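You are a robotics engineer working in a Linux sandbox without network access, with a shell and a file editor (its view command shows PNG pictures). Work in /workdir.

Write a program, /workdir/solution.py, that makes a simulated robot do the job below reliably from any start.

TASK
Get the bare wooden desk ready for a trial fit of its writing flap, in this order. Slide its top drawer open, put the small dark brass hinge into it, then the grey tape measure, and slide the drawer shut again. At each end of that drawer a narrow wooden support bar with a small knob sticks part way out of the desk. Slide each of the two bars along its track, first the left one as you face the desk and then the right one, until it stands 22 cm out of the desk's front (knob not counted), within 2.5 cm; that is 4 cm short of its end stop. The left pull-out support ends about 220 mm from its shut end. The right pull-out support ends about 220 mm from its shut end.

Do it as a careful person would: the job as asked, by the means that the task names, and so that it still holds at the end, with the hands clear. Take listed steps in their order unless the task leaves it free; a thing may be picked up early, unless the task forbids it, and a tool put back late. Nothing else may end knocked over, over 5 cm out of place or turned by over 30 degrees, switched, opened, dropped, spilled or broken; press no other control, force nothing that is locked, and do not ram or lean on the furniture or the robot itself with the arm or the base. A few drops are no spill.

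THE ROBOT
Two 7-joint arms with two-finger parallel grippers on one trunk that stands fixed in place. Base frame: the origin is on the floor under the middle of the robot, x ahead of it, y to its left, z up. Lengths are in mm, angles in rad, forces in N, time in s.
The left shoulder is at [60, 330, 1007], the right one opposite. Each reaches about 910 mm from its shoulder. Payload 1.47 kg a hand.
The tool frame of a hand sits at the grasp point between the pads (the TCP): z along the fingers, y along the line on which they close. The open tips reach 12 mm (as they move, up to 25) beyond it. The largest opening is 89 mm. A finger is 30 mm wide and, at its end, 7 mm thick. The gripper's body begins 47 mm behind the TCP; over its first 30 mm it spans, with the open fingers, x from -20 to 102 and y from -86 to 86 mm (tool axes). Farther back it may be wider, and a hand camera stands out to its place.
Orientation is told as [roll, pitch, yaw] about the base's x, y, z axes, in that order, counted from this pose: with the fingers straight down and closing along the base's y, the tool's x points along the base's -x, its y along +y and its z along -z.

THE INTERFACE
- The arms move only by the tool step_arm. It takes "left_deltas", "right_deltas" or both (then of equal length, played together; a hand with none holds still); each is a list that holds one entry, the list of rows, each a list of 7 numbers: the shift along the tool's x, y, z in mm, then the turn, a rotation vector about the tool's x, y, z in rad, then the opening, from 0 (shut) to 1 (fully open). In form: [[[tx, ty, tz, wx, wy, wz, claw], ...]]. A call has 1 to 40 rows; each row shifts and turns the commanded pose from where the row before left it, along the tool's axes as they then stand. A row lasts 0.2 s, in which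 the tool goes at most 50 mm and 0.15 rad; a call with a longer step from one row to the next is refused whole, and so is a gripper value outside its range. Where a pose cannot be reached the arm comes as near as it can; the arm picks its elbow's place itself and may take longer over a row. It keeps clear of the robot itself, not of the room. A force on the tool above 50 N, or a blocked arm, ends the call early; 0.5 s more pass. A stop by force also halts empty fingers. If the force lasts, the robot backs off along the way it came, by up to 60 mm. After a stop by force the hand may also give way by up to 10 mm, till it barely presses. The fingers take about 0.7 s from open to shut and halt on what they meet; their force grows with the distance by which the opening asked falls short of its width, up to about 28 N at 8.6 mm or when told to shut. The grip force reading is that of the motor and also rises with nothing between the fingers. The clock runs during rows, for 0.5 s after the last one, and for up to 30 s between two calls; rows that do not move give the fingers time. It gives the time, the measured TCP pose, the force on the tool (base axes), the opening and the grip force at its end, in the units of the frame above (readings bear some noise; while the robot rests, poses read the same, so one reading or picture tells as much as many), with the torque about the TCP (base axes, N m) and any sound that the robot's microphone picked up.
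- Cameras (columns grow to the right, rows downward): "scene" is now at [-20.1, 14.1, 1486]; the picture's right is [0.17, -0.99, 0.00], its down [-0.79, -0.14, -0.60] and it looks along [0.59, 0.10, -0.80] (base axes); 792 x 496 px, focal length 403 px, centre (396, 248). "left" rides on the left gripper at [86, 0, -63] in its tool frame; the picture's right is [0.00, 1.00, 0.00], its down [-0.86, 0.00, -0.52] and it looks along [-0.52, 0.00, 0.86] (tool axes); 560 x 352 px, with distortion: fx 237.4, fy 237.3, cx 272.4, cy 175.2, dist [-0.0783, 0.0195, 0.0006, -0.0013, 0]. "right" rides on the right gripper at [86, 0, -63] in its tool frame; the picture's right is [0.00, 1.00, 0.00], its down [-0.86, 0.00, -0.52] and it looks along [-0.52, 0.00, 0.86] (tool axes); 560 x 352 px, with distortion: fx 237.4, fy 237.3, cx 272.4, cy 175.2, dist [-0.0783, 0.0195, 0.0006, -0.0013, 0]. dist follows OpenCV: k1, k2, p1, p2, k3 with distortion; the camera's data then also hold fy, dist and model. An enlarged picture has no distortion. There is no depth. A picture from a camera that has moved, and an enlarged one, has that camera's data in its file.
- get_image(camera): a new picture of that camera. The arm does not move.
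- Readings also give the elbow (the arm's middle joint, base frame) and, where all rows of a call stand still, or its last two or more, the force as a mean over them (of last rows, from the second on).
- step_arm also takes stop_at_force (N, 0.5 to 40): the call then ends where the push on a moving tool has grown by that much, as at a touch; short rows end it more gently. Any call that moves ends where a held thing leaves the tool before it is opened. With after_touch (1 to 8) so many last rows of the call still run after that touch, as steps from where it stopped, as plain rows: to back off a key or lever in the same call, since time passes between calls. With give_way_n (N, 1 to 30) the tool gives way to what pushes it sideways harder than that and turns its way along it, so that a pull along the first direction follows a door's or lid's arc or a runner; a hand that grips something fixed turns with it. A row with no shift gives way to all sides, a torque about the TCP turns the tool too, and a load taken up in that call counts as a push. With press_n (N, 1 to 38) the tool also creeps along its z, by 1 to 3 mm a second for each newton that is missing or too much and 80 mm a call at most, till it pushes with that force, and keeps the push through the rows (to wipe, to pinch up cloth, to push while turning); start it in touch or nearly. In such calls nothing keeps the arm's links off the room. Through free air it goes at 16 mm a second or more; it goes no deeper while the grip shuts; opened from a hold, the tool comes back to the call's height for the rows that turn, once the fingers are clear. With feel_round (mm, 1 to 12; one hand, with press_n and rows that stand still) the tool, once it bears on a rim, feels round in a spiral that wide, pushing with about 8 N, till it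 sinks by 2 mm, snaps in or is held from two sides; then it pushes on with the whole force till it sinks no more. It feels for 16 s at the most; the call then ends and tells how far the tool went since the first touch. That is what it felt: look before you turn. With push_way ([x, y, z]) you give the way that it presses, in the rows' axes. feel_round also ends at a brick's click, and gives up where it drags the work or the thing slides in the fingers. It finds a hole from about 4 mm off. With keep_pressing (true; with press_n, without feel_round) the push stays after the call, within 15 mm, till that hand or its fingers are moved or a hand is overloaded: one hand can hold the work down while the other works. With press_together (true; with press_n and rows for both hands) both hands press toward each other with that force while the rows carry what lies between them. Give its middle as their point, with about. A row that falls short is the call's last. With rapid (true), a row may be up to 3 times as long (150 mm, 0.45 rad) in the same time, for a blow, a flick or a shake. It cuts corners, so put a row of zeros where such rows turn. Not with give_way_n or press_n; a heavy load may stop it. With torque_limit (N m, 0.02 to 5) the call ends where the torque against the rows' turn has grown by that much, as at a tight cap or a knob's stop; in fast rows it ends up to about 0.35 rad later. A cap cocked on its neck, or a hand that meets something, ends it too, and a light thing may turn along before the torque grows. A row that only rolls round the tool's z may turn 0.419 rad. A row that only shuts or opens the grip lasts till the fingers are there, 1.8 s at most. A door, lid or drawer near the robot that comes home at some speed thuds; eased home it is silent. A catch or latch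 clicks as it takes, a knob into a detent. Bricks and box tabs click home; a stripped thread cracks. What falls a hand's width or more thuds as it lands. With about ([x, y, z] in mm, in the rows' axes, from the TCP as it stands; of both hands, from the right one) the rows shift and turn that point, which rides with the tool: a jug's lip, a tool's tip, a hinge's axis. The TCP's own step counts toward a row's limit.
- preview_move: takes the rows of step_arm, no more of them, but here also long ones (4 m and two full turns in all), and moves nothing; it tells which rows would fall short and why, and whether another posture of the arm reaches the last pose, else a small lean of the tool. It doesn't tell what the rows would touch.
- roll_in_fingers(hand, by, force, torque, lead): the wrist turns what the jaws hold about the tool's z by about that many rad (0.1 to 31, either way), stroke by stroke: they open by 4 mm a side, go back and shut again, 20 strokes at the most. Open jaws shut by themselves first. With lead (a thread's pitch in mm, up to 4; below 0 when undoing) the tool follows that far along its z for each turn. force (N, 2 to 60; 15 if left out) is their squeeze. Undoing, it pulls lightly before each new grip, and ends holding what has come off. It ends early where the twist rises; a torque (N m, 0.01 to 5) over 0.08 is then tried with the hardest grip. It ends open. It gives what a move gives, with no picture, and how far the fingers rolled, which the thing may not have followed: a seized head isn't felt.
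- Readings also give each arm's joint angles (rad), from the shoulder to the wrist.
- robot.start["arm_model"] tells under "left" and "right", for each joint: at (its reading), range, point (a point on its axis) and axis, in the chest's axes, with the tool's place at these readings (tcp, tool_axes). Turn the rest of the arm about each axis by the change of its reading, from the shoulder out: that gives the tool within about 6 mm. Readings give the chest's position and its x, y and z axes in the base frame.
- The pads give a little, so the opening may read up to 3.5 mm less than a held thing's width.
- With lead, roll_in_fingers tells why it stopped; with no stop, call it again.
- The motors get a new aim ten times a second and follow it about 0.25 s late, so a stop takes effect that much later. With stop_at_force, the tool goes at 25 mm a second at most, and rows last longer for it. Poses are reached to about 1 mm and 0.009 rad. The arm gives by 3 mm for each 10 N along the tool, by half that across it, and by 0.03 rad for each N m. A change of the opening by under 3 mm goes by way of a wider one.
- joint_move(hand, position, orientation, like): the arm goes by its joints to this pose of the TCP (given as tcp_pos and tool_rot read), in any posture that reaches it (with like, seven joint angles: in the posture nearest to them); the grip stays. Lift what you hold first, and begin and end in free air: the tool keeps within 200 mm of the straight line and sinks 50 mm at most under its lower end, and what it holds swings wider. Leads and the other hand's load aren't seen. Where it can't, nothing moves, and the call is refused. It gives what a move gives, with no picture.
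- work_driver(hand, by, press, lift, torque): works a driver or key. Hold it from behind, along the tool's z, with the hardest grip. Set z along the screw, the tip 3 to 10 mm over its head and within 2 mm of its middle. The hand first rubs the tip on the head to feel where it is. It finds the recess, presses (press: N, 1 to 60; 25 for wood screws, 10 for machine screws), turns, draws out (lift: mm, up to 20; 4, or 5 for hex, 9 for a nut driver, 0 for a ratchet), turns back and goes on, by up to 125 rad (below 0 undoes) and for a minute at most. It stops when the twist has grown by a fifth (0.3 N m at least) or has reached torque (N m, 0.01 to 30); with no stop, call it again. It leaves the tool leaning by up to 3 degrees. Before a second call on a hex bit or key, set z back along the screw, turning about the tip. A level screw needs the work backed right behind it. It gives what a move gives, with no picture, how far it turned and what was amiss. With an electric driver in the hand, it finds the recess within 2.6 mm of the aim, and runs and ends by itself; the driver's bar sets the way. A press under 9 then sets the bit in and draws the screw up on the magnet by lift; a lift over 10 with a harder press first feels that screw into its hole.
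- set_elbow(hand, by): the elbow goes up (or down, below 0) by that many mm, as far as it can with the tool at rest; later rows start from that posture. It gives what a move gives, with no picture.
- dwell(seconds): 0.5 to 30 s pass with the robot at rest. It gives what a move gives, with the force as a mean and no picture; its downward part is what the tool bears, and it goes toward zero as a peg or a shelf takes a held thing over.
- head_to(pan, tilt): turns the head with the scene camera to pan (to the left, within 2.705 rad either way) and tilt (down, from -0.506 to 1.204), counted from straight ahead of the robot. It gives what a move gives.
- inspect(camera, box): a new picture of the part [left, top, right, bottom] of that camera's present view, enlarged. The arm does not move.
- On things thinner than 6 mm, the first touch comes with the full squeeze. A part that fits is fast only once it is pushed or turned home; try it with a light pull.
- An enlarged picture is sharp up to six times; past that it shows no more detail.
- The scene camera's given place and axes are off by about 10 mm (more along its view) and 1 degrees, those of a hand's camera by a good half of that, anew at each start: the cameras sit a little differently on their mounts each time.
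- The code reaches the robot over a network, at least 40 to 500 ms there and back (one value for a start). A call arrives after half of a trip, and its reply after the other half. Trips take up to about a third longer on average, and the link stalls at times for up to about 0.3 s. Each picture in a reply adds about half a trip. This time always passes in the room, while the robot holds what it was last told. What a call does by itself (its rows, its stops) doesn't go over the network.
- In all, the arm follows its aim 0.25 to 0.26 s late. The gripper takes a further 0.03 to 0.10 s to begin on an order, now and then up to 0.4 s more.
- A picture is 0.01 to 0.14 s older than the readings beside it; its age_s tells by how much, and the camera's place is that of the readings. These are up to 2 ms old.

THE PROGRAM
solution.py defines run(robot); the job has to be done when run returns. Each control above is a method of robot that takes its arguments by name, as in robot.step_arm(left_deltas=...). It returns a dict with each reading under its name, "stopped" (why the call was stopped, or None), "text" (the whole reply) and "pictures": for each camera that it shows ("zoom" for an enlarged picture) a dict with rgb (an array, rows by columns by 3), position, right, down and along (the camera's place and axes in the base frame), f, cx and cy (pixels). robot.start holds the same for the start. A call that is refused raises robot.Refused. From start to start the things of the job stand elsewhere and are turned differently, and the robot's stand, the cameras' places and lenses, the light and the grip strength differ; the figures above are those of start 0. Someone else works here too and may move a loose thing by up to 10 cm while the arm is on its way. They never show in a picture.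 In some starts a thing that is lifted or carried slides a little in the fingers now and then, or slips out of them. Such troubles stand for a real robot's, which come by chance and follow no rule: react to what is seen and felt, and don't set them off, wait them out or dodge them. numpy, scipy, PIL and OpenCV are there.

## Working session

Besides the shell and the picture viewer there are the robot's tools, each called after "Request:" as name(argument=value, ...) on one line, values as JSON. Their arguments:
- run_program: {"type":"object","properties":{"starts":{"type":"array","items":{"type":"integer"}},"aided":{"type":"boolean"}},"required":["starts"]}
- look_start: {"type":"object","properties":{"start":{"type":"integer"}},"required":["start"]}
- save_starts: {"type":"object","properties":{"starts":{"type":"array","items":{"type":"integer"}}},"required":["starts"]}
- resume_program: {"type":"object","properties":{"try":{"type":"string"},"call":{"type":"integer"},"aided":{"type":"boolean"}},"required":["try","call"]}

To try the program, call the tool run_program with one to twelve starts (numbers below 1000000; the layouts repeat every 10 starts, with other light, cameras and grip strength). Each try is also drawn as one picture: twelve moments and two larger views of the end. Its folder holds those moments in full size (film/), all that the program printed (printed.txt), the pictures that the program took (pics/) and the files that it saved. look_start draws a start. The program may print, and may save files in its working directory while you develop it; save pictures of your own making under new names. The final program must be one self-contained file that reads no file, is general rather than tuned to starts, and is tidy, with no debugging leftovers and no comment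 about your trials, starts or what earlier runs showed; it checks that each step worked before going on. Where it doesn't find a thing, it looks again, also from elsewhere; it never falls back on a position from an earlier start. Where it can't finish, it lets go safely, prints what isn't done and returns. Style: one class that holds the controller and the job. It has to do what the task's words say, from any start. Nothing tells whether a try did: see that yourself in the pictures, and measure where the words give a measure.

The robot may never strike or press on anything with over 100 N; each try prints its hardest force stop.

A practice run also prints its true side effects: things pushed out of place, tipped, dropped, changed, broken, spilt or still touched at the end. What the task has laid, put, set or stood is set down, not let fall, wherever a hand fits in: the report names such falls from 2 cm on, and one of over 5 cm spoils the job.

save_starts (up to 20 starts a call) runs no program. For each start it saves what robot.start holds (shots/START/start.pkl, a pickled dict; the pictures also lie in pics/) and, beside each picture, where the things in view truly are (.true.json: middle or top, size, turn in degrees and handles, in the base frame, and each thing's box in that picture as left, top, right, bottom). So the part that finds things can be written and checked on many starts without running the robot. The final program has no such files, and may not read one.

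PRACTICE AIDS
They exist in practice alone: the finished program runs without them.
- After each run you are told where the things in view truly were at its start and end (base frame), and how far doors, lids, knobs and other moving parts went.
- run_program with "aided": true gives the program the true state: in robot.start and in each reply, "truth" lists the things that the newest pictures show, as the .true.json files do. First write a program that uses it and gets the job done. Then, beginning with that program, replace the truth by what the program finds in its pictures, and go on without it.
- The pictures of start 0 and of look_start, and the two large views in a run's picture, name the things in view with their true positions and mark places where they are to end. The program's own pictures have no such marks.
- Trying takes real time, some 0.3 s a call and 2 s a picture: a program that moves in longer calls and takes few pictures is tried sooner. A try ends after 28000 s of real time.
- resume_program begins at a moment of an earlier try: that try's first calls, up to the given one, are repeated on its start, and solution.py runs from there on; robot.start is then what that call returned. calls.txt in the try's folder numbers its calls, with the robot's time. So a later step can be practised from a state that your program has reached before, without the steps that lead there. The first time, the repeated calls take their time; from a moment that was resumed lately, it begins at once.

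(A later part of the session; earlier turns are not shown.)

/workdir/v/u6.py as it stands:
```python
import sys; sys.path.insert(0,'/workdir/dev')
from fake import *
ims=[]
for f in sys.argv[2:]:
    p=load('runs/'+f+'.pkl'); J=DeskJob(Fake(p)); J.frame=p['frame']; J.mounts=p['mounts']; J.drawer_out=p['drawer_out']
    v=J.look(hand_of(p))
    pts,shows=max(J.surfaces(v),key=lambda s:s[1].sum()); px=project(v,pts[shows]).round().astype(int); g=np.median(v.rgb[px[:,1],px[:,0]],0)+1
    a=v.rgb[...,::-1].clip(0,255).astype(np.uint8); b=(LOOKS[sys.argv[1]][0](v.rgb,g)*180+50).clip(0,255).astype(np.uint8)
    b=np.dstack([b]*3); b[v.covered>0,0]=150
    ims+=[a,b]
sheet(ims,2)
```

```bash
cd /workdir && sed -n 335,560p dev/job.py
```

```text
    def slide_bar(self, hand):
        """Slides the support bar on that hand's side by its knob, and checks by sight."""
        knob = self.see_bar_knob(hand, 130)
        out = BAR_KNOB[0] - knob[0]
        if abs(out - BAR_GOAL) > 8:
            axes = hand_axes(15 if out > 70 else 40)
            grip = knob - axes @ [9, 0, 13]
            self.go(hand, [(grip + [-25, 0, 80], axes), (grip + [-10, 0, 30], axes)], width=49)
            require(not self.touch(hand, (grip, axes), step=5, force=5), "the way is not free")
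            self.pinch(hand, 17, 5)
            start = self.pose(hand)[0]
            self.move(hand, [(start + (out - BAR_GOAL) * AHEAD, axes)], step=12, give_way_n=6)
            out -= self.pose(hand)[0][0] - start[0]
            self.let_go(hand, 49)
            out = BAR_KNOB[0] - self.see_bar_knob(hand, out)[0]
        require(abs(out - BAR_GOAL) <= 10, f"the bar stands {out:.0f} mm out")
        print(f"The {hand} bar stands {out:.0f} mm out.")

    def stow(self, name):
        """Takes a thing from the writing surface, sets it down in the drawer and checks by sight."""
        self.search(name)
        if self.in_drawer(name):
            return
        self.survey(name)
        plan = self.plan_grasp(name)
        if plan is None:
            require(name == "hinge", "there is no room to grasp it")
            self.drag_clear(name)
            plan = self.plan_grasp(name)
            require(plan is not None, "there is no room to grasp it yet")
        self.grasp(name, plan)
        self.carry(plan)
        self.notice(self.look_down(*plan.slot[0][:2], plan.hand), name)
        require(self.in_drawer(name), "it is not to be seen in the drawer")

    def in_drawer(self, name):
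        return name in self.things and self.things[name].place[2] == DRAWER_FLOOR

    def survey(self, name):
        """Looks from straight above at what lies on the writing surface, the named thing last."""
        for other in sorted(self.things, key=lambda other: other == name):
            x, y, z = self.things[other].place
            if z == DESK_TOP and other != "dish":
                self.notice(self.look_down(x, y), other)
        require(name in self.things and not self.in_drawer(name), "it is no longer there")

    def grasp(self, name, plan):
        """Comes down on a thing, with a last look from just above it, and pinches it."""
        hand, planned = plan.hand, self.things[name]
        thin = planned.shape.height < 10
        self.take_up(hand)
        self.go(hand, [plan.hover], width=plan.width)
        require(not self.touch(hand, raised(plan.pose, 15 if thin else 55), step=5),
                "something is in the hand's way")
        require(self.notice(self.look(hand), name), "it is no longer there")
        thing = self.things[name]
        turned = (thing.yaw - planned.yaw + 90) % 180 - 90
        require(np.linalg.norm(thing.place - planned.place) < 8 and abs(turned) < 10,
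                "it has been moved")
        self.tried.append(plan.kind)
        pose = self.grasp_pose(thing, plan.tilt, plan.yaw + turned, plan.size, plan.width)
        self.go(hand, [raised(pose, 10 if thin else 50)])
        if thin:
            require(self.touch(hand, raised(pose, -5)), "the writing surface is not felt")
            require(self.pose(hand)[0][2] - pose[0][2] < 1.8, "a finger has come down on something")
        else:
            require(not self.touch(hand, pose, step=4), "a finger has come down on something")
        self.pinch(hand, plan.size, 3.5 if thin else 7)
        self.carrying = True

    def carry(self, plan):
        """Carries what the hand holds low over the desk and sets it on the drawer's floor."""
        hand = plan.hand
        self.go(hand, [raised(self.pose(hand), plan.lift)], step=12)
        self.go(hand, [plan.over_slot, raised(plan.slot, 25)], step=25)
        require(self.touch(hand, raised(plan.slot, -15), force=4), "the drawer's floor is not felt")
        self.carrying = False
        self.let_go(hand, plan.width, back=0)

    def drag_clear(self, name):
        """Slides a flat thing with the shut fingertips to where there is room to grasp it."""
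        plan = self.plan_drag(name)
        require(plan is not None, "there is no room to grasp or to slide it")
        hand = plan.hand
        self.take_up(hand)
        self.go(hand, [plan.hover], width=0)
        require(not self.touch(hand, raised(plan.pose, 10), step=5), "something is in the hand's way")
        require(self.touch(hand, raised(plan.pose, -6)), "it is not felt")
        place, axes = self.pose(hand)
        self.move(hand, [(place + plan.shift, axes)], step=6, press_n=6,
                  push_way=(axes.T @ -UP).tolist())
        self.things[name].place = self.things[name].place + plan.shift
        self.let_go(hand, 0, back=0)
        self.survey(name)

    # ------------------------------------------------------------ planning

    def solids(self, without):
        """The faces of all that a hand over the writing surface has to keep clear of."""
        loose = [self.body(thing) for name, thing in self.things.items() if name != without]
        return DESK_SOLIDS + [faces(np.vstack([points, points * [1, 1, 0] + DESK_TOP * UP]))
                              for points in loose if points[:, 2].min() > DRAWER_RIM]

    @staticmethod
    def body(thing):
        return thing.shape.points @ turn(thing.yaw).T + thing.place

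    @staticmethod
    def room_along(poses, points, solids):
        return clearance(np.vstack([points @ axes.T + place
                                    for place, axes in between(poses, 20, 0.2)]), solids)

    def nearer_hand(self, point):
        return "left" if self.in_base(point)[1] > 0 else "right"

    def stretch(self, hand, pose):
        """The distance from the shoulder to the wrist with the hand in that pose."""
        place, axes = pose
        arm = (self.in_desk(mirrored(SHOULDER, hand)) - place) @ axes + [0, 0, 247]
        return np.hypot(np.hypot(*arm[:2]) - 76, arm[2])

    def strain(self, hand, poses):
        """A cost that grows toward the end of the arm's reach, and is infinite beyond it."""
        spare = WRIST_REACH - max(self.stretch(hand, pose) for pose in poses)
        if spare < 10:
            return np.inf
        return max(0, 45 - spare) + (0 if hand == self.busy else 10)

    def reachable(self, hand, poses):
        first = [] if hand == self.busy else [self.ready_pose(hand)]
        rows = self.rows(hand, first + poses, step=np.inf, twist=np.inf)
        return "every row is in reach" in self.robot.preview_move(**{hand + "_deltas": [rows]})["text"]

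    @staticmethod
    def grasp_pose(thing, tilt, yaw, size, width):
        """A flat thing is taken with the fingertips on the desk, a thick one round its middle."""
        axes = hand_axes(tilt, yaw)
        if thing.shape.height > 10:
            return thing.place + (thing.shape.height / 2 + 4) * UP - axes @ [0, 0, 7], axes
        place = thing.place - axes @ [min(0, 2 / np.tan(np.radians(tilt)) - 15), 0, tip_reach(size)]
        place[2] = thing.place[2] - (axes @ [-15, 0, tip_reach(width)])[2]
        return place, axes

    def slot_pose(self, thing, tilt, pose):
        """Where to set a thing down in the drawer: straight ahead of it, beside what lies there."""
        taken = [other.place[1] for name, other in self.things.items() if self.in_drawer(name)]
        y = min((y for y in range(-240, 241, 5) if all(abs(y - other) > 95 for other in taken)),
                key=lambda y: abs(y - thing.place[1]))
        axes = hand_axes(min(tilt, 35))
        x = -22 - (axes @ [102, 0, -60])[0]
        return np.array([x, y, pose[0][2] - DESK_TOP + DRAWER_FLOOR]), axes

    def grasp_options(self, name, thing, solids):
        """All grasps of a thing that have room and lie within reach, with their costs."""
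        for (rank, (offset, size)), flip, tilt in product(
                enumerate(thing.shape.grips), (0, 180), (5, 12, 20, 30, 40, 50, 60)):
            yaw = (thing.yaw + offset + flip + 180) % 360 - 180
            if abs(yaw) > 110:
                continue
            width = min(FULL_WIDTH, size + (11 if thing.shape.height < 10 else 30))
            pose = self.grasp_pose(thing, tilt, yaw, size, width)
            hover = raised(pose, FREE_HEIGHT - pose[0][2])
            room = self.room_along([hover, pose], hand_points(width), solids)
            if room < 2:
                continue
            for hand in SIDE:
                kind = (name, hand, size, tilt)
                cost = (25 * rank + abs(tilt - 12) / 2 + abs(yaw) / 4 + 3 * max(0, 10 - room)
                        + self.strain(hand, [hover, pose]) + 12 * self.tried.count(kind))
                if np.isfinite(cost):
                    yield Record(cost=cost, kind=kind, hand=hand, tilt=tilt, yaw=yaw, size=size,
                                 width=width, pose=pose, hover=hover)

    def plan_grasp(self, name):
        """The best grasp from which there is a free way into the drawer, or None."""
        thing, solids = self.things[name], self.solids(name)
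        for plan in sorted(self.grasp_options(name, thing, solids), key=lambda plan: plan.cost):
            plan.slot = self.slot_pose(thing, plan.tilt, plan.pose)
            load = (self.body(thing) - plan.pose[0]) @ plan.pose[1]
            points = np.vstack([hand_points(plan.size), load])
            least = min(5, self.room_along([plan.pose], points, solids) - 1)
            for plan.lift in (20, 50, 85):
                lifted = raised(plan.pose, plan.lift)
                plan.over_slot = raised(plan.slot, lifted[0][2] - plan.slot[0][2])
                if self.room_along([lifted, plan.over_slot], points, solids) > least:
                    if self.reachable(plan.hand, [plan.hover, plan.pose, lifted, plan.over_slot,
                                                  plan.slot]):
                        return plan
                    break
        return None

    def plan_drag(self, name):
        """The shortest free slide of a flat thing to a place with an easy grasp, or None."""
        thing, solids = self.things[name], self.solids(name)
        presses = []
        for tilt, yaw, hand in product((15, 30, 45, 60), range(-90, 91, 15), SIDE):
            axes = hand_axes(tilt, yaw)
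            pose = (thing.place + 4 * UP - axes @ [-15, 0, tip_reach(0)], axes)
            hover = raised(pose, FREE_HEIGHT - pose[0][2])
            room = self.room_along([hover, pose], hand_points(0), solids)
            cost = tilt / 2 + abs(yaw) / 4 + 3 * max(0, 10 - room) + self.strain(hand, [hover, pose])
            if room > 2 and np.isfinite(cost):
                presses.append(Record(cost=cost, hand=hand, pose=pose, hover=hover))
        presses.sort(key=lambda press: press.cost)
        body = self.body(thing)
        least = min(clearance(body, solids), 3) - 1
        shifts = grid(range(-140, 61, 20), range(-100, 101, 20), [0])
        for shift in sorted(shifts, key=np.linalg.norm)[1:]:
            goal = Record(**{**vars(thing), "place": thing.place + shift})
            swept = np.vstack([body + shift * part for part in np.linspace(0, 1, 8)])
            if (goal.place[0] < 45 or clearance(swept, solids) < least
                    or clearance(body + shift, solids) < 25
                    or all(plan.cost > 55 for plan in self.grasp_options(name, goal, solids))):
                continue
            for press in presses:
                way = [press.pose, (press.pose[0] + shift, press.pose[1])]
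                way.append(raised(way[1], FREE_HEIGHT - way[1][0][2]))
                if (self.room_along(way, hand_points(0), solids) > 2
                        and self.reachable(press.hand, [press.hover] + way)):
                    return Record(**vars(press), shift=shift)
        return None

    # ------------------------------------------------------------ seeing

    def see_desk(self):
        """The desk's frame from its silhouette in the head camera."""
```

```bash
cd /workdir && python v/brief.py runs/017_start51 runs/017_start55 runs/017_start58 | cut -c1-170 | head -150
```

```text
##### runs/017_start51
-- goal [ 55.6  98.2 760. ] 74 
  p10 G hinge [ 88.9  89.8 760. ] yaw -0 h5 s0.70  true [ 89.3  90.8 762. ] 180 tilt 0
    48 t85 grasp/pinch/set_width l [ 87.7  88.8 787.5] tilt 30 yaw -0 w49.9 F [ 0.2 -0.4  3.8]  
-- shuffled
    plan {cost: 28.8, hand: left, tilt: 12, yaw: -15.0, size: 43, lift: 20}
  p14 G hinge [ 56.   96.8 760. ] yaw 75 h5 s0.61  true [ 55.9  98.4 762. ] -105 tilt 0
    68 t127 grasp/pinch/set_width l [ 56.   97.1 786.5] tilt 12 yaw -14 w42.9 F [-0.5  0.8  3.5]  
  p15   hinge [-107.7  100.7  642. ] yaw 90 h5 s0.80  true [-109.7  102.2  645. ] -90 tilt 0
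-- goal [ 43.4  -2.1 760. ] 55 
  p18 G tape [ 90.7   1.1 760. ] yaw -1 h67 s0.90  true [ 88.6   0.8 793. ] 180 tilt 1
    90 t165 grasp/pinch/set_width l [ 87.6   1.6 804.6] tilt 30 yaw -1 w32.0 F [-1.1  0.1  0.9]  
-- shuffled
    plan {cost: 36.5, hand: left, tilt: 12, yaw: -34.6, size: 70, lift: 20}
  p21 G tape [ 35.    0.5 760. ] yaw 62 h34 s0.61  true [ 42.6  -4.3 793. ] -126 tilt 1
PRINT Trying to put the tape measure into the drawer: it has been moved.
    plan {cost: 36.5, hand: left, tilt: 12, yaw: -34.9, size: 70, lift: 20}
  p24 G tape [ 35.4  -0.2 760. ] yaw 63 h34 s0.61  true [ 42.6  -4.3 793. ] -126 tilt 1
PRINT Trying to put the tape measure into the drawer: it has been moved.
    plan {cost: 37.0, hand: left, tilt: 12, yaw: -35.0, size: 70, lift: 20}
  p27 G tape [ 35.6  -0.3 760. ] yaw 62 h34 s0.62  true [ 42.6  -4.3 793. ] -126 tilt 1
PRINT Trying to put the tape measure into the drawer: it has been moved.
    plan {cost: 37.0, hand: left, tilt: 12, yaw: -34.9, size: 70, lift: 20}
  p30 G tape [ 35.5  -0.1 760. ] yaw 62 h34 s0.62  true [ 42.6  -4.3 793. ] -126 tilt 1
PRINT Trying to put the tape measure into the drawer: it has been moved.
    plan {cost: 36.7, hand: left, tilt: 12, yaw: -34.9, size: 70, lift: 20}
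  p33 G tape [ 36.7   0.8 760. ] yaw 53 h34 s0.60  true [ 42.6  -4.3 793. ] -126 tilt 1
PRINT Trying to put the tape measure into the drawer: it has been moved.
    plan {cost: 36.6, hand: left, tilt: 12, yaw: -34.8, size: 70, lift: 20}
  p36 G tape [ 35.6  -0.4 760. ] yaw 63 h34 s0.61  true [ 42.6  -4.3 793. ] -126 tilt 1
PRINT Trying to put the tape measure into the drawer: it has been moved.
    plan {cost: 37.0, hand: left, tilt: 12, yaw: -35.2, size: 70, lift: 20}
  p39 G tape [ 35.1   0.  760. ] yaw 62 h34 s0.61  true [ 42.6  -4.3 793. ] -126 tilt 1
PRINT Trying to put the tape measure into the drawer: it has been moved.
    plan {cost: 36.7, hand: left, tilt: 12, yaw: -34.8, size: 70, lift: 20}
  p42 G tape [ 34.9  -0.4 760. ] yaw 63 h34 s0.61  true [ 42.6  -4.3 793. ] -126 tilt 1
PRINT Trying to put the tape measure into the drawer: it has been moved.
    plan {cost: 36.5, hand: left, tilt: 12, yaw: -35.0, size: 70, lift: 20}
  p45 G tape [ 35.   -0.1 760. ] yaw 63 h34 s0.61  true [ 42.6  -4.3 793. ] -126 tilt 1
PRINT Trying to put the tape measure into the drawer: it has been moved.
    plan {cost: 36.9, hand: left, tilt: 12, yaw: -34.9, size: 70, lift: 20}
  p48 G tape [ 35.2  -0.1 760. ] yaw 61 h34 s0.62  true [ 42.6  -4.3 793. ] -126 tilt 1
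PRINT Trying to put the tape measure into the drawer: it has been moved.
PRINT Not done: put the tape measure into the drawer; shut the top drawer; slide the left bar out; slide the right bar out.
##### runs/017_start55
-- goal [120.8  73.7 760. ] 122 
  p10 G hinge [ 90.4  87.7 760. ] yaw -0 h5 s0.55  true [ 89.4  88.3 762. ] 180 tilt 0
    49 t90 grasp/pinch/set_width l [ 85.4  87.1 787.3] tilt 40 yaw -0 w49.5 F [-0.5 -0.2  3.5]  
-- shuffled
    plan {cost: 55.2, hand: left, tilt: 20, yaw: 32.0, size: 43, lift: 50}
  p14 G hinge [120.6  74.4 760. ] yaw 121 h5 s0.61  true [120.7  74.8 762. ] 122 tilt 0
    69 t132 grasp/pinch/set_width l [121.1  75.7 787.7] tilt 20 yaw 31 w42.6 F [-0.8  0.3  4.9]  
  p15   hinge [-101.2   75.6  642. ] yaw 92 h5 s0.67  true [-100.4   74.8  645. ] 91 tilt 0
  p18 G tape [ 90.3  -1.5 760. ] yaw 0 h67 s0.89  true [ 89.2  -1.7 793. ] -180 tilt 1
    89 t170 grasp/pinch/set_width l [ 88.4  -0.9 804.2] tilt 12 yaw -0 w32.2 F [ 0.  -0.4  0.3]  
PRINT Trying to put the tape measure into the drawer: the arm falls short.
  p19   tape [ 65.6  39.3 760. ] yaw 245 h34 s0.83  true [ 64.3  41.4 776. ] 161 tilt 90
  p20   tape [ 64.2  41.  760. ] yaw 74 h34 s0.80  true [ 64.3  41.4 776. ] 161 tilt 90
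    plan {cost: 27.6, hand: left, tilt: 30, yaw: 74.5, size: 67, lift: 20}
  p21 G tape [ 65.2  44.  760. ] yaw -18 h34 s0.95  true [ 64.3  41.4 776. ] 161 tilt 90
PRINT Trying to put the tape measure into the drawer: it has been moved.
  p22   tape [ 65.5  39.2 760. ] yaw 245 h34 s0.82  true [ 64.3  41.4 776. ] 161 tilt 90
  p23   tape [ 64.2  41.5 760. ] yaw 74 h34 s0.80  true [ 64.3  41.4 776. ] 161 tilt 90
    plan {cost: 27.5, hand: left, tilt: 20, yaw: 74.4, size: 67, lift: 20}
  p24 G tape [ 65.6  44.  760. ] yaw -19 h34 s0.91  true [ 64.3  41.4 776. ] 161 tilt 90
PRINT Trying to put the tape measure into the drawer: it has been moved.
  p25   tape [ 65.6  39.2 760. ] yaw 245 h34 s0.82  true [ 64.3  41.4 776. ] 161 tilt 90
  p26   tape [ 64.4  41.7 760. ] yaw 74 h34 s0.80  true [ 64.3  41.4 776. ] 161 tilt 90
    plan {cost: 27.4, hand: left, tilt: 20, yaw: 74.3, size: 67, lift: 20}
  p27 G tape [ 65.6  43.9 760. ] yaw -19 h34 s0.92  true [ 64.3  41.4 776. ] 161 tilt 90
PRINT Trying to put the tape measure into the drawer: it has been moved.
  p28   tape [ 65.4  38.9 760. ] yaw 245 h34 s0.82  true [ 64.3  41.4 776. ] 161 tilt 90
  p29   tape [ 64.3  41.9 760. ] yaw 75 h34 s0.81  true [ 64.3  41.4 776. ] 161 tilt 90
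    plan {cost: 27.7, hand: left, tilt: 30, yaw: 74.6, size: 67, lift: 20}
  p30 G tape [ 65.9  39.8 760. ] yaw 244 h34 s0.87  true [ 64.3  41.4 776. ] 161 tilt 90
PRINT Trying to put the tape measure into the drawer: it has been moved.
  p31   tape [ 65.5  39.8 760. ] yaw 246 h34 s0.82  true [ 64.3  41.4 776. ] 161 tilt 90
  p32   tape [ 64.3  42.4 760. ] yaw 75 h34 s0.80  true [ 64.3  41.4 776. ] 161 tilt 90
    plan {cost: 27.7, hand: left, tilt: 30, yaw: 74.7, size: 67, lift: 20}
  p33 G tape [ 66.2  39.9 760. ] yaw 244 h34 s0.87  true [ 64.3  41.4 776. ] 161 tilt 90
PRINT Trying to put the tape measure into the drawer: it has been moved.
  p34   tape [ 65.3  39.7 760. ] yaw 246 h34 s0.82  true [ 64.3  41.4 776. ] 161 tilt 90
  p35   tape [ 64.1  42.2 760. ] yaw 75 h34 s0.80  true [ 64.3  41.4 776. ] 161 tilt 90
    plan {cost: 27.7, hand: left, tilt: 30, yaw: 74.6, size: 67, lift: 20}
  p36 G tape [ 65.4  44.  760. ] yaw -19 h34 s0.95  true [ 64.3  41.4 776. ] 161 tilt 90
PRINT Trying to put the tape measure into the drawer: it has been moved.
  p37   tape [ 65.7  39.3 760. ] yaw 246 h34 s0.82  true [ 64.3  41.4 776. ] 161 tilt 90
  p38   tape [ 64.3  43.2 760. ] yaw 74 h34 s0.80  true [ 64.3  41.4 776. ] 161 tilt 90
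    plan {cost: 27.4, hand: left, tilt: 20, yaw: 74.4, size: 67, lift: 20}
  p39 G tape [ 65.7  43.9 760. ] yaw -19 h34 s0.91  true [ 64.3  41.4 776. ] 161 tilt 90
PRINT Trying to put the tape measure into the drawer: it has been moved.
  p40   tape [ 65.8  39.1 760. ] yaw 245 h34 s0.82  true [ 64.3  41.4 776. ] 161 tilt 90
  p41   tape [ 64.4  42.2 760. ] yaw 75 h34 s0.80  true [ 64.3  41.4 776. ] 161 tilt 90
    plan {cost: 27.7, hand: left, tilt: 30, yaw: 74.7, size: 67, lift: 20}
  p42 G tape [ 66.1  40.  760. ] yaw 244 h34 s0.87  true [ 64.3  41.4 776. ] 161 tilt 90
PRINT Trying to put the tape measure into the drawer: it has been moved.
  p43   tape [ 65.8  39.1 760. ] yaw 245 h34 s0.82  true [ 64.3  41.4 776. ] 161 tilt 90
  p44   tape [ 64.1  41.4 760. ] yaw 75 h34 s0.81  true [ 64.3  41.4 776. ] 161 tilt 90
    plan {cost: 27.6, hand: left, tilt: 30, yaw: 74.6, size: 67, lift: 20}
  p45 G tape [ 65.4  44.  760. ] yaw -19 h34 s0.95  true [ 64.3  41.4 776. ] 161 tilt 90
PRINT Trying to put the tape measure into the drawer: it has been moved.
PRINT Not done: put the tape measure into the drawer; shut the top drawer; slide the left bar out; slide the right bar out.
##### runs/017_start58
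-- goal [ 36.5  38.  760. ] 122 
  p10 G hinge [ 90.9  90.8 760. ] yaw 0 h5 s0.64  true [ 90.7  90.3 762. ] 180 tilt 0
    49 t85 grasp/pinch/set_width l [ 93.   90.1 786.5] tilt 20 yaw 0 w49.7 F [-2.2  0.9  3.1]  
-- shuffled
    plan {cost: 59.7, hand: left, tilt: 12, yaw: -58.9, size: 50, lift: 20}
  p14 G hinge [ 26.4  43.1 760. ] yaw 174 h5 s0.31  true [ 34.9  38.6 762. ] 121 tilt 0
PRINT Trying to put the hinge into the drawer: it has been moved.
    plan {cost: 59.7, hand: left, tilt: 12, yaw: -58.7, size: 50, lift: 20}
  p18 G hinge [ 27.7  43.1 760. ] yaw 168 h5 s0.31  true [ 34.9  38.6 762. ] 121 tilt 0
PRINT Trying to put the hinge into the drawer: it has been moved.
    plan {cost: 59.7, hand: left, tilt: 12, yaw: -59.0, size: 50, lift: 20}
  p22 G hinge [ 25.   40.6 760. ] yaw 256 h5 s0.31  true [ 34.9  38.6 762. ] 121 tilt 0
PRINT Trying to put the hinge into the drawer: it has been moved.
    plan {cost: 59.7, hand: left, tilt: 12, yaw: -58.9, size: 50, lift: 20}
  p26 G hinge [ 25.1  42.8 760. ] yaw 174 h5 s0.32  true [ 34.9  38.6 762. ] 121 tilt 0
PRINT Trying to put the hinge into the drawer: it has been moved.
    plan {cost: 59.8, hand: left, tilt: 12, yaw: -59.4, size: 50, lift: 20}
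  p30 G hinge [ 27.8  43.9 760. ] yaw 170 h5 s0.30  true [ 34.9  38.6 762. ] 121 tilt 0
PRINT Trying to put the hinge into the drawer: it has been moved.
    plan {cost: 59.8, hand: left, tilt: 12, yaw: -59.2, size: 50, lift: 20}
  p34 G hinge [ 26.6  42.9 760. ] yaw 175 h5 s0.31  true [ 34.9  38.6 762. ] 121 tilt 0
PRINT Trying to put the hinge into the drawer: it has been moved.
    plan {cost: 59.7, hand: left, tilt: 12, yaw: -58.6, size: 50, lift: 20}
  p38 G hinge [ 25.   42.6 760. ] yaw 174 h5 s0.32  true [ 34.9  38.6 762. ] 121 tilt 0
PRINT Trying to put the hinge into the drawer: it has been moved.
    plan {cost: 59.7, hand: left, tilt: 12, yaw: -58.8, size: 50, lift: 20}
  p42 G hinge [ 25.7  43.1 760. ] yaw 174 h5 s0.31  true [ 34.9  38.6 762. ] 121 tilt 0
PRINT Trying to put the hinge into the drawer: it has been moved.
    plan {cost: 59.8, hand: left, tilt: 12, yaw: -59.1, size: 50, lift: 20}
  p46 G hinge [ 27.2  43.1 760. ] yaw 168 h5 s0.32  true [ 34.9  38.6 762. ] 121 tilt 0
PRINT Trying to put the hinge into the drawer: it has been moved.
    plan {cost: 59.7, hand: left, tilt: 12, yaw: -58.9, size: 50, lift: 20}
  p50 G hinge [ 24.   40.2 760. ] yaw 254 h5 s0.31  true [ 34.9  38.6 762. ] 121 tilt 0
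PRINT Trying to put the hinge into the drawer: it has been moved.
PRINT Not done: put the hinge into the drawer; put the tape measure into the drawer; shut the top drawer; slide the left bar out; slide the right bar 
```

```bash
cd /workdir && python v/u6.py hinge 017_start58/p13 017_start58/p14 && cp v/a.png v/b.png && python v/u6.py "tape measure" 017_start51/p20 017_start51/p21 017_start55/p20 017_start55/p21
```

```text
(no output)
```

View /workdir/v/b.png

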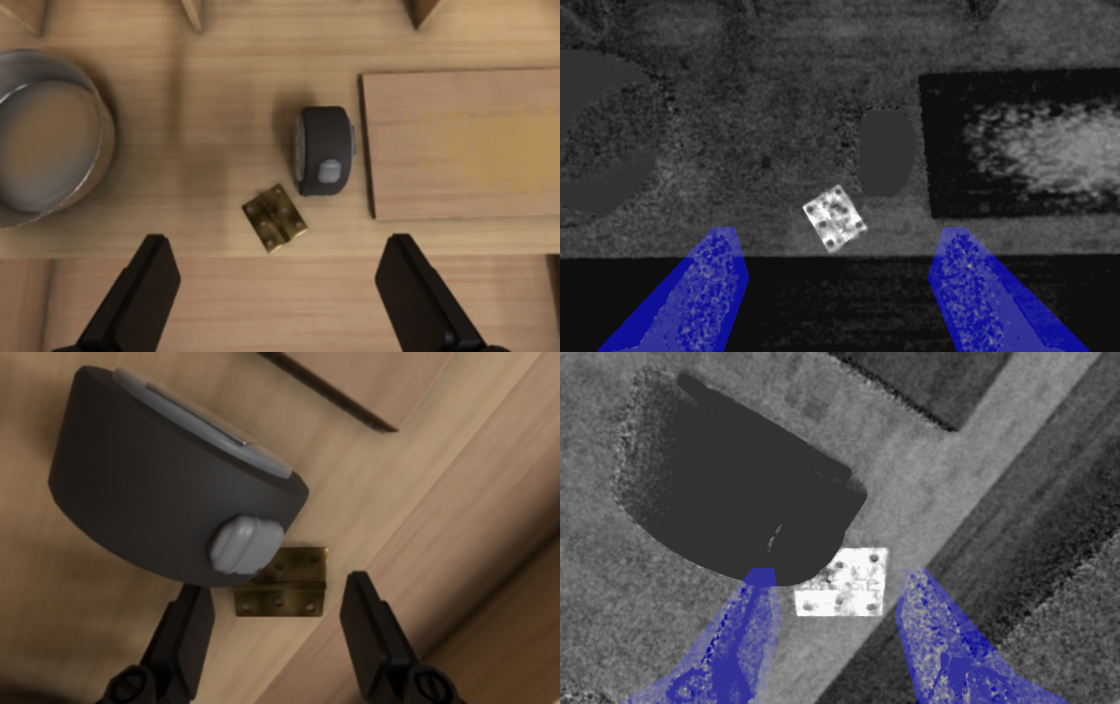

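View /workdir/v/a.png

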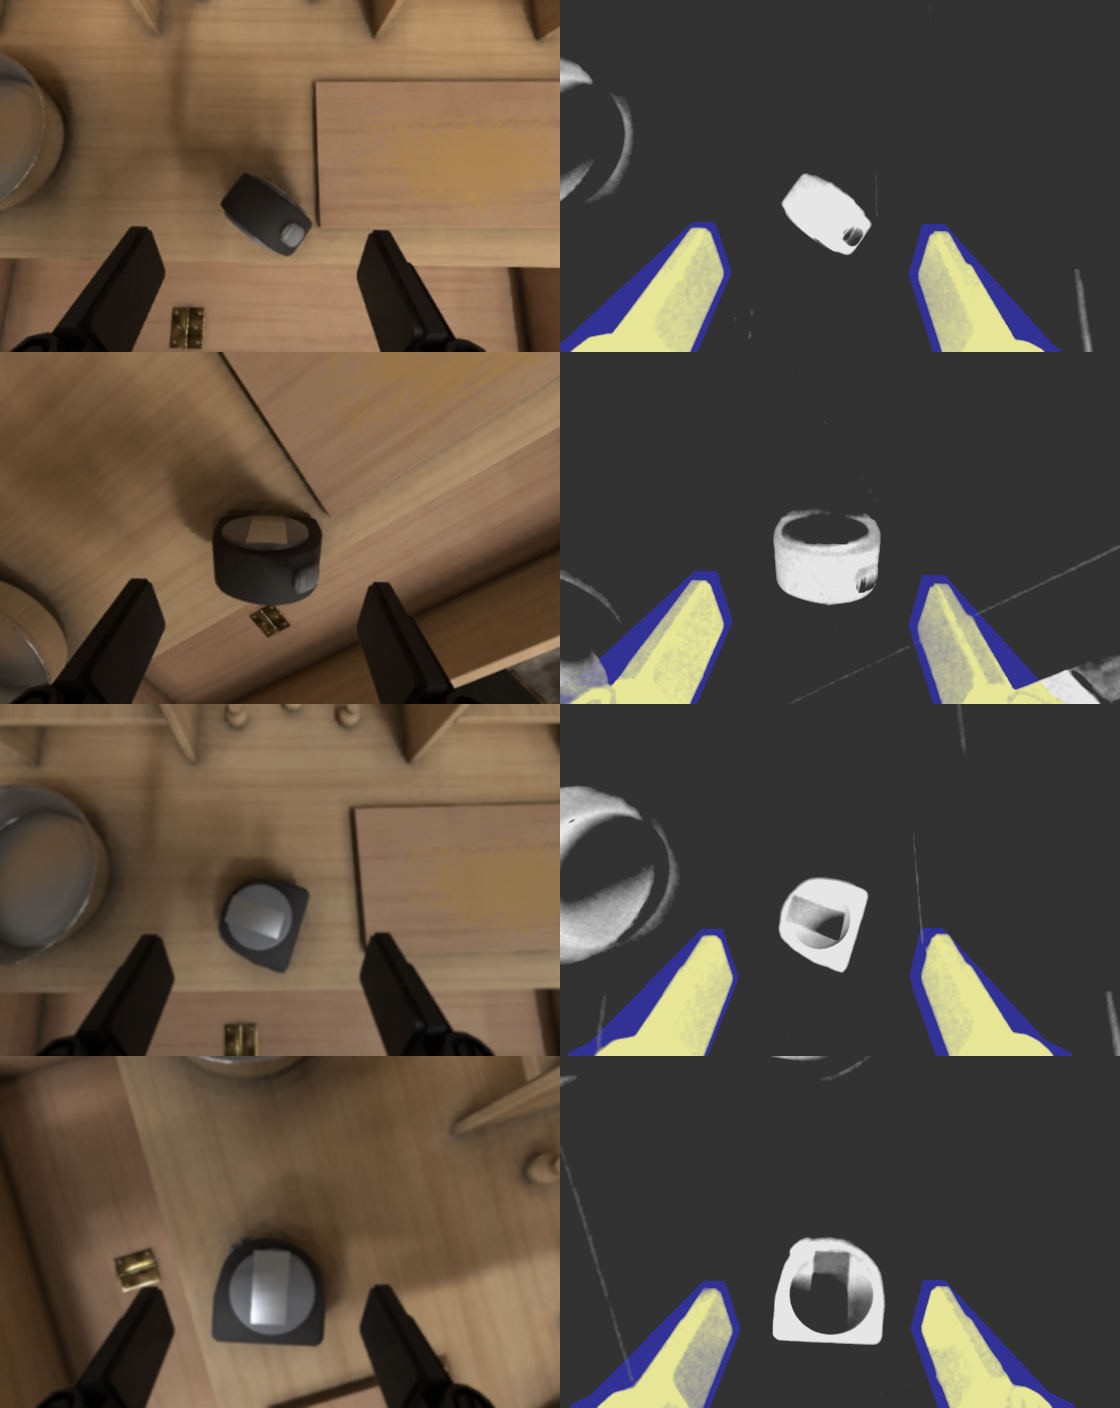

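```bash
cd /workdir && python v/brief.py runs/017_start50 runs/017_start52 runs/017_start53 runs/017_start60 runs/017_start63 | cut -c1-150
```

```text
##### runs/017_start50
-- goal [148.   63.7 760. ] 104 
  p10 G hinge [ 91.1  88.1 760. ] yaw -0 h5 s0.63  true [ 91.1  88.5 762. ] 180 tilt 0
    49 t100 grasp/pinch/set_width l [ 81.9  88.5 786.2] tilt 50 yaw -1 w49.9 F [-0.7 -0.8  2.2]  
-- shuffled
    plan {cost: 61.7, hand: left, tilt: 30, yaw: 15.0, size: 43, lift: 50}
  p14 G hinge [147.5  62.7 760. ] yaw 104 h5 s0.68  true [146.7  62.8 762. ] 105 tilt 0
    69 t142 grasp/pinch/set_width l [146.   61.4 788.2] tilt 30 yaw 14 w43.0 F [-0.7  1.1  4.3]  
  p15   hinge [-79.9  65.1 642. ] yaw 90 h5 s0.69  true [-78.7  64.4 645. ] 91 tilt 0
  p18 G tape [ 90.6  -3.  760. ] yaw -0 h67 s0.87  true [ 90.1  -1.5 793. ] 180 tilt 1
    89 t186 grasp/pinch/set_width l [ 89.4  -1.7 803.6] tilt 12 yaw -0 w32.0 F [0.7 0.4 0. ]  
-- toppled
-- shuffled
  p19   tape [ 71.4  47.3 760. ] yaw 113 h34 s0.81  true [ 71.1  49.5 776. ] -161 tilt 90
    plan {cost: 4.5, hand: left, tilt: 12, yaw: 18.0, size: 67, lift: 20}
  p21 G tape [103.4   5.8 760. ] yaw 20 h34 s0.78  true [103.1   4.5 776. ] -160 tilt 90
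PRINT Trying to put the tape measure into the drawer: it has been moved.
    plan {cost: 4.8, hand: left, tilt: 12, yaw: 19.3, size: 67, lift: 20}
  p24 G tape [103.6   4.8 760. ] yaw 21 h34 s0.81  true [103.1   4.5 776. ] -160 tilt 90
   120 t249 grasp/pinch/set_width l [102.4   4.1 788.9] tilt 12 yaw 21 w67.2 F [0.1 0.  0. ]  
  p25   tape [-109.6  -30.   642. ] yaw 94 h34 s0.74  true [-108.9  -29.6  659. ] 180 tilt 90
##### runs/017_start52
-- goal [ 59.9  85.7 760. ] 115 
  p10 G hinge [ 89.8  89.7 760. ] yaw 180 h5 s0.64  true [ 90.   89.2 762. ] 180 tilt 0
    49 t93 grasp/pinch/set_width l [ 90.8  90.5 786.8] tilt 20 yaw 0 w50.0 F [-0.7  0.4  3.1]  
-- shuffled
    plan {cost: 63.9, hand: left, tilt: 50, yaw: 25.1, size: 43, lift: 20}
  p14 G hinge [ 60.2  86.1 760. ] yaw 115 h5 s0.70  true [ 60.3  85.1 762. ] 115 tilt 0
    69 t136 grasp/pinch/set_width l [ 50.9  82.1 786.8] tilt 50 yaw 25 w42.7 F [-0.1  0.6  2.7]  
  p15   hinge [-70.5  85.8 642. ] yaw 90 h5 s0.64  true [-69.9  84.  645. ] 90 tilt 0
-- goal [ 72.4  54.  760. ] 112 
  p18 G tape [ 89.8  -1.3 760. ] yaw -0 h67 s0.88  true [ 89.2  -0.8 793. ] 180 tilt 1
    91 t175 grasp/pinch/set_width l [ 86.   -1.3 804.2] tilt 30 yaw -0 w31.8 F [-0.2 -0.8  0.2]  
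PRINT Trying to put the tape measure into the drawer: it has slipped out of the fingers.
    94 t182 withdraw/let_go l [ 72.5  55.8 854.2] tilt 31 yaw -68 w11.4 F [-2.   0.2  2.3] stopped in row 2 (left hand): the held thing le
PRINT The left hand is not parked: stopped in row 2 (left hand): the held thing left the tool; the commanded pose is now the measured one.
    plan {cost: 40.6, hand: left, tilt: 30, yaw: 26.6, size: 70, lift: 20}
  p21 G tape [ 86.3  45.9 760. ] yaw 116 h67 s0.79  true [ 87.1  46.2 793. ] 116 tilt 1
   105 t200 grasp/pinch/set_width l [ 82.6  43.6 801.9] tilt 30 yaw 26 w71.9 F [-0.2  0.  -0.1]  
  p22   tape [-74.5 -13.8 642. ] yaw 91 h67 s0.90  true [-75.8 -15.  676. ] 90 tilt 1
##### runs/017_start53
-- goal [173.8  96.3 760. ] 79 
  p10 G hinge [ 90.2  86.9 760. ] yaw -1 h5 s0.54  true [ 90.3  89.2 762. ] 180 tilt 0
    52 t103 grasp/pinch/set_width l [ 89.6  92.3 787.9] tilt 40 yaw -91 w43.0 F [ 0.  -0.2  1.8]  
-- shuffled
    plan {cost: 43.4, hand: left, tilt: 40, yaw: -10.4, size: 43, lift: 20}
  p14 G hinge [173.2  96.5 760. ] yaw 81 h5 s0.61  true [172.1  96.9 762. ] -100 tilt 0
    75 t151 grasp/pinch/set_width l [169.   97.6 787.9] tilt 40 yaw -9 w43.0 F [ 0.1 -0.5  2.7]  
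  p15   hinge [-71.5 100.8 642. ] yaw 86 h5 s0.44  true [-70.7 102.5 645. ] -90 tilt 0
    reachable left False
    reachable left False
-- goal [149.4  72.1 760. ] 63 
  p18 G tape [ 90.5   0.2 760. ] yaw 0 h67 s0.93  true [ 89.2  -0.8 793. ] 180 tilt 1
    99 t190 grasp/pinch/set_width r [ 85.9   0.1 803.8] tilt 40 yaw 0 w31.9 F [-0.3  0.8 -0.6]  
-- shuffled
    plan {cost: 40.6, hand: left, tilt: 30, yaw: -26.5, size: 70, lift: 20}
  p21 G tape [149.3  71.2 760. ] yaw 64 h67 s0.86  true [148.3  71.1 793. ] -117 tilt 1
   120 t239 grasp/pinch/set_width l [146.5  72.1 803.7] tilt 30 yaw -26 w72.0 F [ 0.4 -0.4  1.3]  
  p22   tape [-67.5   3.1 642. ] yaw 92 h67 s0.83  true [-69.8   2.5 676. ] -89 tilt 1
   HEARD 139 t289 slide_drawer/touch l [-32.8 209.2 692.5] tilt 44 ya ['heard: thud']
##### runs/017_start60
-- goal [160.9  59.9 760. ] 57 
  p10 G hinge [ 90.9  88.  760. ] yaw -0 h5 s0.66  true [ 90.9  87.6 762. ] 180 tilt 0
    49 t87 grasp/pinch/set_width l [ 90.5  87.3 787.3] tilt 30 yaw -0 w49.8 F [-1.1  0.   4.3]  
-- shuffled
    plan {cost: 60.8, hand: left, tilt: 60, yaw: -32.7, size: 43, lift: 20}
  p14 G hinge [162.2  59.8 760. ] yaw 58 h5 s0.67  true [161.2  60.1 762. ] -122 tilt 0
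    69 t126 grasp/pinch/set_width l [151.4  67.8 785. ] tilt 60 yaw -32 w43.1 F [ 0.4 -0.8  2.8]  
  p15   hinge [-71.7  63.  642. ] yaw 89 h5 s0.74  true [-72.1  60.4 645. ] -90 tilt 0
-- goal [156.2   1.1 760. ] 83 
  p18 G tape [ 91.2  -3.1 760. ] yaw 1 h67 s0.87  true [ 89.9  -2.4 793. ] 180 tilt 1
    91 t164 grasp/pinch/set_width l [ 90.8   0.7 804.4] tilt 30 yaw -89 w72.0 F [-0.3  0.2 -0.5]  
    92 t166 stow/shuffle l [ 95.5   3.5 883.3] tilt 30 yaw -83 w0.0 F [-0.7 -0.1  0.4] stopped in row 7 (left hand): the held thing left t
PRINT Trying to put the tape measure into the drawer: it has slipped out of the fingers.
    plan {cost: 45.2, hand: left, tilt: 12, yaw: -0.8, size: 32, lift: 20}
  p21 G tape [ 90.6  -0.4 760. ] yaw -1 h67 s0.87  true [ 89.9  -1.4 793. ] 179 tilt 1
   106 t191 grasp/pinch/set_width l [ 89.2  -1.2 804.8] tilt 12 yaw -1 w32.0 F [0.3 0.3 1.1]  
  p22   tape [-109.5  -31.2  642. ] yaw -0 h67 s0.87  true [-109.1  -34.6  676. ] 180 tilt 1
##### runs/017_start63
-- goal [ 66.3 126.3 760. ] 54 
  p10 G hinge [ 89.6  88.9 760. ] yaw 181 h5 s0.58  true [ 89.8  89.4 762. ] 180 tilt 0
    52 t94 grasp/pinch/set_width l [ 90.7  89.2 785.6] tilt 12 yaw 1 w50.1 F [2.  0.8 2.5]  
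-- shuffled
    plan {cost: 46.6, hand: left, tilt: 12, yaw: -35.0, size: 43, lift: 20}
  p14 G hinge [ 66.2 126.  760. ] yaw 54 h5 s0.58  true [ 65.7 126.5 762. ] -126 tilt 0
    75 t139 grasp/pinch/set_width l [ 66.5 126.6 786.6] tilt 12 yaw -36 w42.7 F [-1.   0.   4.2]  
  p15   hinge [-105.9  125.9  642. ] yaw 89 h5 s0.70  true [-108.2  127.5  645. ] -90 tilt 0
  p18 G tape [ 91.5  -1.  760. ] yaw 0 h67 s0.88  true [ 88.8  -0.6 793. ] 180 tilt 1
    95 t176 grasp/pinch/set_width r [ 91.4  -0.7 804. ] tilt 12 yaw 0 w32.0 F [ 0.1 -0.3  0.3]  
-- toppled
-- shuffled
REFUSED joint_move it found no way there; nothing moved
PRINT The right hand is not parked: it found no way there; nothing moved.
  p20   tape [ 72.  39. 760.] yaw 79 h34 s0.78  true [ 70.8  37.4 776. ] 173 tilt 90
    plan {cost: 25.2, hand: left, tilt: 12, yaw: -100.7, size: 67, lift: 20}
  p21 G tape [ 70.7  34.7 760. ] yaw 174 h34 s0.95  true [ 70.8  37.4 776. ] 173 tilt 90
PRINT Trying to put the tape measure into the drawer: it has been moved.
  p23   tape [ 71.9  39.1 760. ] yaw 79 h34 s0.79  true [ 70.8  37.4 776. ] 173 tilt 90
    plan {cost: 25.3, hand: left, tilt: 12, yaw: -101.2, size: 67, lift: 20}
  p24 G tape [ 70.5  34.7 760. ] yaw 174 h34 s0.94  true [ 70.8  37.4 776. ] 173 tilt 90
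PRINT Trying to put the tape measure into the drawer: it has been moved.
  p25   tape [ 71.3  37.9 760. ] yaw 79 h34 s0.81  true [ 70.8  37.4 776. ] 173 tilt 90
    plan {cost: 1.4, hand: left, tilt: 12, yaw: -5.6, size: 67, lift: 20}
  p27 G tape [ 73.1  37.2 760. ] yaw 173 h34 s0.79  true [ 70.8  37.4 776. ] 173 tilt 90
   147 t290 grasp/pinch/set_width l [ 72.3  37.9 787.8] tilt 12 yaw -7 w67.1 F [ 0.   0.5 -0.1]  
  p28   tape [-108.4   28.4  642. ] yaw 181 h34 s0.84  true [-110.2   28.5  658. ] 180 tilt 90
```

```bash
cd /workdir && grep -n -B12 -A14 "not parked" runs/017_start52/log.txt | cut -c1-190; echo ======; grep -n -B10 -A14 "not parked" runs/017_start63/log.txt | cut -c1-190; echo =====; grep -n -B8 -A12 "slipped" runs/017_start60/log.txt | cut -c1-190
```

```text
154- 87 t167 shuffle/grasp/touch l [ 84.8  -1.7 858.8] tilt 30 yaw 0 w62.1 F [-0.4  0.5  0.2]  
155-  pic 18 left ['grasp', 'look', 'picture']
156-    see hinge [-71.5  86.7 642. ] yaw -2 h5 s0.20 (weak) true [-69.9  84.  645. ] 90 tilt 0
157-    see tape measure [ 89.8  -1.3 760. ] yaw -0 h67 s0.88  true [ 89.2  -0.8 793. ] 180 tilt 1
158-    see dish [ 33.6  -3.1 760. ] yaw -8 h84 s0.10 (weak) true [103.8 249.3 781. ] 180 tilt 0
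159- 89 t168 stow/shuffle/grasp l [ 87.7  -1.7 852.8] tilt 30 yaw -0 w62.1 F [-0.2 -1.   0.9]  
160- 90 t172 shuffle/grasp/touch l [ 86.4  -1.1 804.4] tilt 30 yaw -0 w62.1 F [-0.3  0.   0.3]  
161- 91 t175 grasp/pinch/set_width l [ 86.   -1.3 804.2] tilt 30 yaw -0 w31.8 F [-0.2 -0.8  0.2]  
162- 92 t180 stow/shuffle l [ 76.7  55.5 854. ] tilt 32 yaw -68 w0.3 F [ 0.  -0.5 39.3]  
163-PRINT Trying to put the tape measure into the drawer: it has slipped out of the fingers.
164- 93 t181 withdraw/let_go/set_width l [ 76.5  55.2 853.1] tilt 32 yaw -68 w14.6 F [-2.1  0.  38.2]  
165- 94 t182 withdraw/let_go l [ 72.5  55.8 854.2] tilt 31 yaw -68 w11.4 F [-2.   0.2  2.3] stopped in row 2 (left hand): the held thing left the tool; the comman 
166:PRINT The left hand is not parked: stopped in row 2 (left hand): the held thing left the tool; the commanded pose is now the measured one.
167-   frame [690.8  64.9   0. ] yaw -0.09 out 241.1 {'top desk drawer': 238.2, 'left pull-out support': 100.0, 'right pull-out support': 100.0, 'second desk drawer': 0.0, 'third desk drawer
168-== put the tape measure into the drawer
169- 95 t185 stow/search/look_down l [ 30.5   1.1 885.2] tilt 40 yaw 0 w88.7 F [-0.2 -0.1  0.8]  
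170-  pic 19 left ['look_down', 'look', 'picture']
171-    fit calibrate [-3.2  6.2  7.4 -0. ] 0.84
172-    see hinge [-69.8  83.9 642. ] yaw 90 h5 s0.70  true [-69.9  84.  645. ] 90 tilt 0
173-    see tape measure [ 87.2  46.4 760. ] yaw 118 h67 s0.82  true [ 87.1  46.2 793. ] 116 tilt 1
174-    see dish [ 72.5   2.4 760. ] yaw 16 h84 s0.17 (weak) true [103.8 249.3 781. ] 180 tilt 0
175- 97 t187 stow/survey/look_down l [ 62.7  43.9 885.4] tilt 40 yaw 0 w88.7 F [ 0.1 -0.7 -0.7]  
176-  pic 20 left ['look_down', 'look', 'picture']
177-    fit calibrate [-2.2  6.6  7.6  0. ] 0.80
178-    see hinge [-70.2  83.7 642. ] yaw 92 h5 s0.43  true [-69.9  84.  645. ] 90 tilt 0
179-    see tape measure [ 87.1  46.6 760. ] yaw 117 h67 s0.97  true [ 87.1  46.2 793. ] 116 tilt 1
180-    see dish [103.7 246.8 760. ] yaw 12 h84 s0.40  true [103.8 249.3 781. ] 180 tilt 0
======
161- 94 t173 shuffle/grasp/touch r [ 91.6  -0.7 804.2] tilt 12 yaw 0 w62.1 F [0.5 0.6 0.5]  
162- 95 t176 grasp/pinch/set_width r [ 91.4  -0.7 804. ] tilt 12 yaw 0 w32.0 F [ 0.1 -0.3  0.3]  
163- 96 t178 stow/shuffle r [ 76.1  43.5 829.6] tilt 44 yaw -4 w32.0 F [ 0.6  0.3 -3. ]  
164- 97 t182 stow/shuffle/touch r [ 75.7  44.2 803.7] tilt 43 yaw -4 w32.0 F [-0.2  0.3 -1.8] stopped in row 16 (right hand): touch; the commanded pose now lies on  
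165- 98 t183 stow/shuffle/set_width r [ 76.2  44.4 804.5] tilt 43 yaw -4 w88.3 F [0.4 0.8 0. ]  
166- 99 t186 stow/shuffle r [ 77.   44.9 913.9] tilt 12 yaw 0 w88.8 F [-0.4  0.5 -1.6]  
167--- toppled
168--- shuffled
169-100 t189 stow/withdraw r [-265.1 -324.3 1048. ] tilt 1 yaw 0 w88.4 F [0.4 0.2 0. ]  
170-REFUSED joint_move it found no way there; nothing moved
171:PRINT The right hand is not parked: it found no way there; nothing moved.
172-102 t192 stow/search/look_down r [ 33.5  -3.  879.9] tilt 39 yaw -0 w88.6 F [-0.5  0.3 -0.9]  
173-  pic 19 right ['look_down', 'look', 'picture']
174-    fit calibrate [-1.9  1.9  7.9  0.2] 0.69
175-    see hinge [-106.3  127.8  642. ] yaw 90 h5 s0.23  true [-108.2  127.5  645. ] -90 tilt 0
176-    see tape measure [ 71.3  36.8 760. ] yaw 171 h34 s0.92  true [ 70.8  37.4 776. ] 173 tilt 90
177-    see dish [ 68.7  -6.6 760. ] yaw 14 h84 s0.15 (weak) true [103.9 249.4 781. ] 180 tilt 0
178-104 t196 look_down/take_up/withdraw r [-262.2 -319.5 1049.8] tilt 1 yaw 0 w88.6 F [0.  0.2 0.3]  
179-105 t198 take_up/withdraw/park r [-381.7 -562.3 1050.1] tilt 0 yaw -0 w88.6 F [-0.5 -0.2  0.6]  
180-106 t200 survey/look_down/take_up l [-257.9  337.6 1050.5] tilt 0 yaw -0 w88.9 F [-0.2  0.5 -0.4]  
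181-107 t204 stow/survey/look_down l [ 44.3  35.7 886.1] tilt 40 yaw 0 w88.9 F [-0.7 -0.1  0.7]  
182-  pic 20 left ['look_down', 'look', 'picture']
183-    fit calibrate [-3.9 -5.8 10.   0. ] 0.70
184-    see hinge [-105.4  123.1  642. ] yaw 90 h5 s0.28  true [-108.2  127.5  645. ] -90 tilt 0
185-    see tape measure [ 72.  39. 760.] yaw 79 h34 s0.78  true [ 70.8  37.4 776. ] 173 tilt 90
=====
154-  pic 18 left ['grasp', 'look', 'picture']
155-    see hinge [-65.3  58.6 642. ] yaw 90 h5 s0.38  true [-72.1  60.4 645. ] -90 tilt 0
156-    see tape measure [ 91.2  -3.1 760. ] yaw 1 h67 s0.87  true [ 89.9  -2.4 793. ] 180 tilt 1
157-    see dish [ 90.7 -51.4 760. ] yaw 36 h84 s0.18 (weak) true [104.7 247.6 781. ] 180 tilt 0
158- 89 t157 stow/shuffle/grasp l [ 91.    1.  853.1] tilt 30 yaw -89 w88.9 F [-0.3  0.  -0.3]  
159- 90 t161 shuffle/grasp/touch l [ 91.    0.8 804.1] tilt 30 yaw -89 w88.9 F [ 0.   0.7 -0.1]  
160- 91 t164 grasp/pinch/set_width l [ 90.8   0.7 804.4] tilt 30 yaw -89 w72.0 F [-0.3  0.2 -0.5]  
161- 92 t166 stow/shuffle l [ 95.5   3.5 883.3] tilt 30 yaw -83 w0.0 F [-0.7 -0.1  0.4] stopped in row 7 (left hand): the held thing left the tool; the comman 
162:PRINT Trying to put the tape measure into the drawer: it has slipped out of the fingers.
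163- 93 t169 withdraw l [-310.   114.9 1049.3] tilt 0 yaw 0 w88.8 F [-0.7 -0.6 -0.1]  
164- 94 t173 withdraw/park l [-430.6  355.3 1050.2] tilt 0 yaw 0 w88.8 F [ 0.6 -0.8 -0.5]  
165-   frame [640.1 214.5   0. ] yaw -0.04 out 238.5 {'top desk drawer': 236.5, 'left pull-out support': 100.0, 'right pull-out support': 100.0, 'second desk drawer': 0.0, 'third desk drawer
166-== put the tape measure into the drawer
167- 95 t175 search/look_down/take_up l [-310.3  114.8 1051.5] tilt 0 yaw 0 w88.8 F [ 0.2 -0.5 -0.3]  
168- 96 t178 stow/search/look_down l [ 29.3  -2.3 886. ] tilt 40 yaw -0 w88.8 F [ 0.7  0.6 -0.6]  
169-  pic 19 left ['look_down', 'look', 'picture']
170-    fit calibrate [11.9 -3.7  1.6 -0.6] 0.80
171-    see hinge [-72.   63.6 642. ] yaw 90 h5 s0.78  true [-72.1  60.4 645. ] -90 tilt 0
172-    see tape measure [ 88.9  -0.  760. ] yaw -1 h67 s0.98  true [ 89.9  -1.4 793. ] 179 tilt 1
173-    see dish [ 51.4 -30.8 760. ] yaw -12 h84 s0.16 (weak) true [104.7 247.6 781. ] 180 tilt 0
174- 98 t179 stow/survey/look_down l [ 64.   -0.4 885.2] tilt 40 yaw -0 w88.8 F [-0.1 -0.3  0.5]  
```

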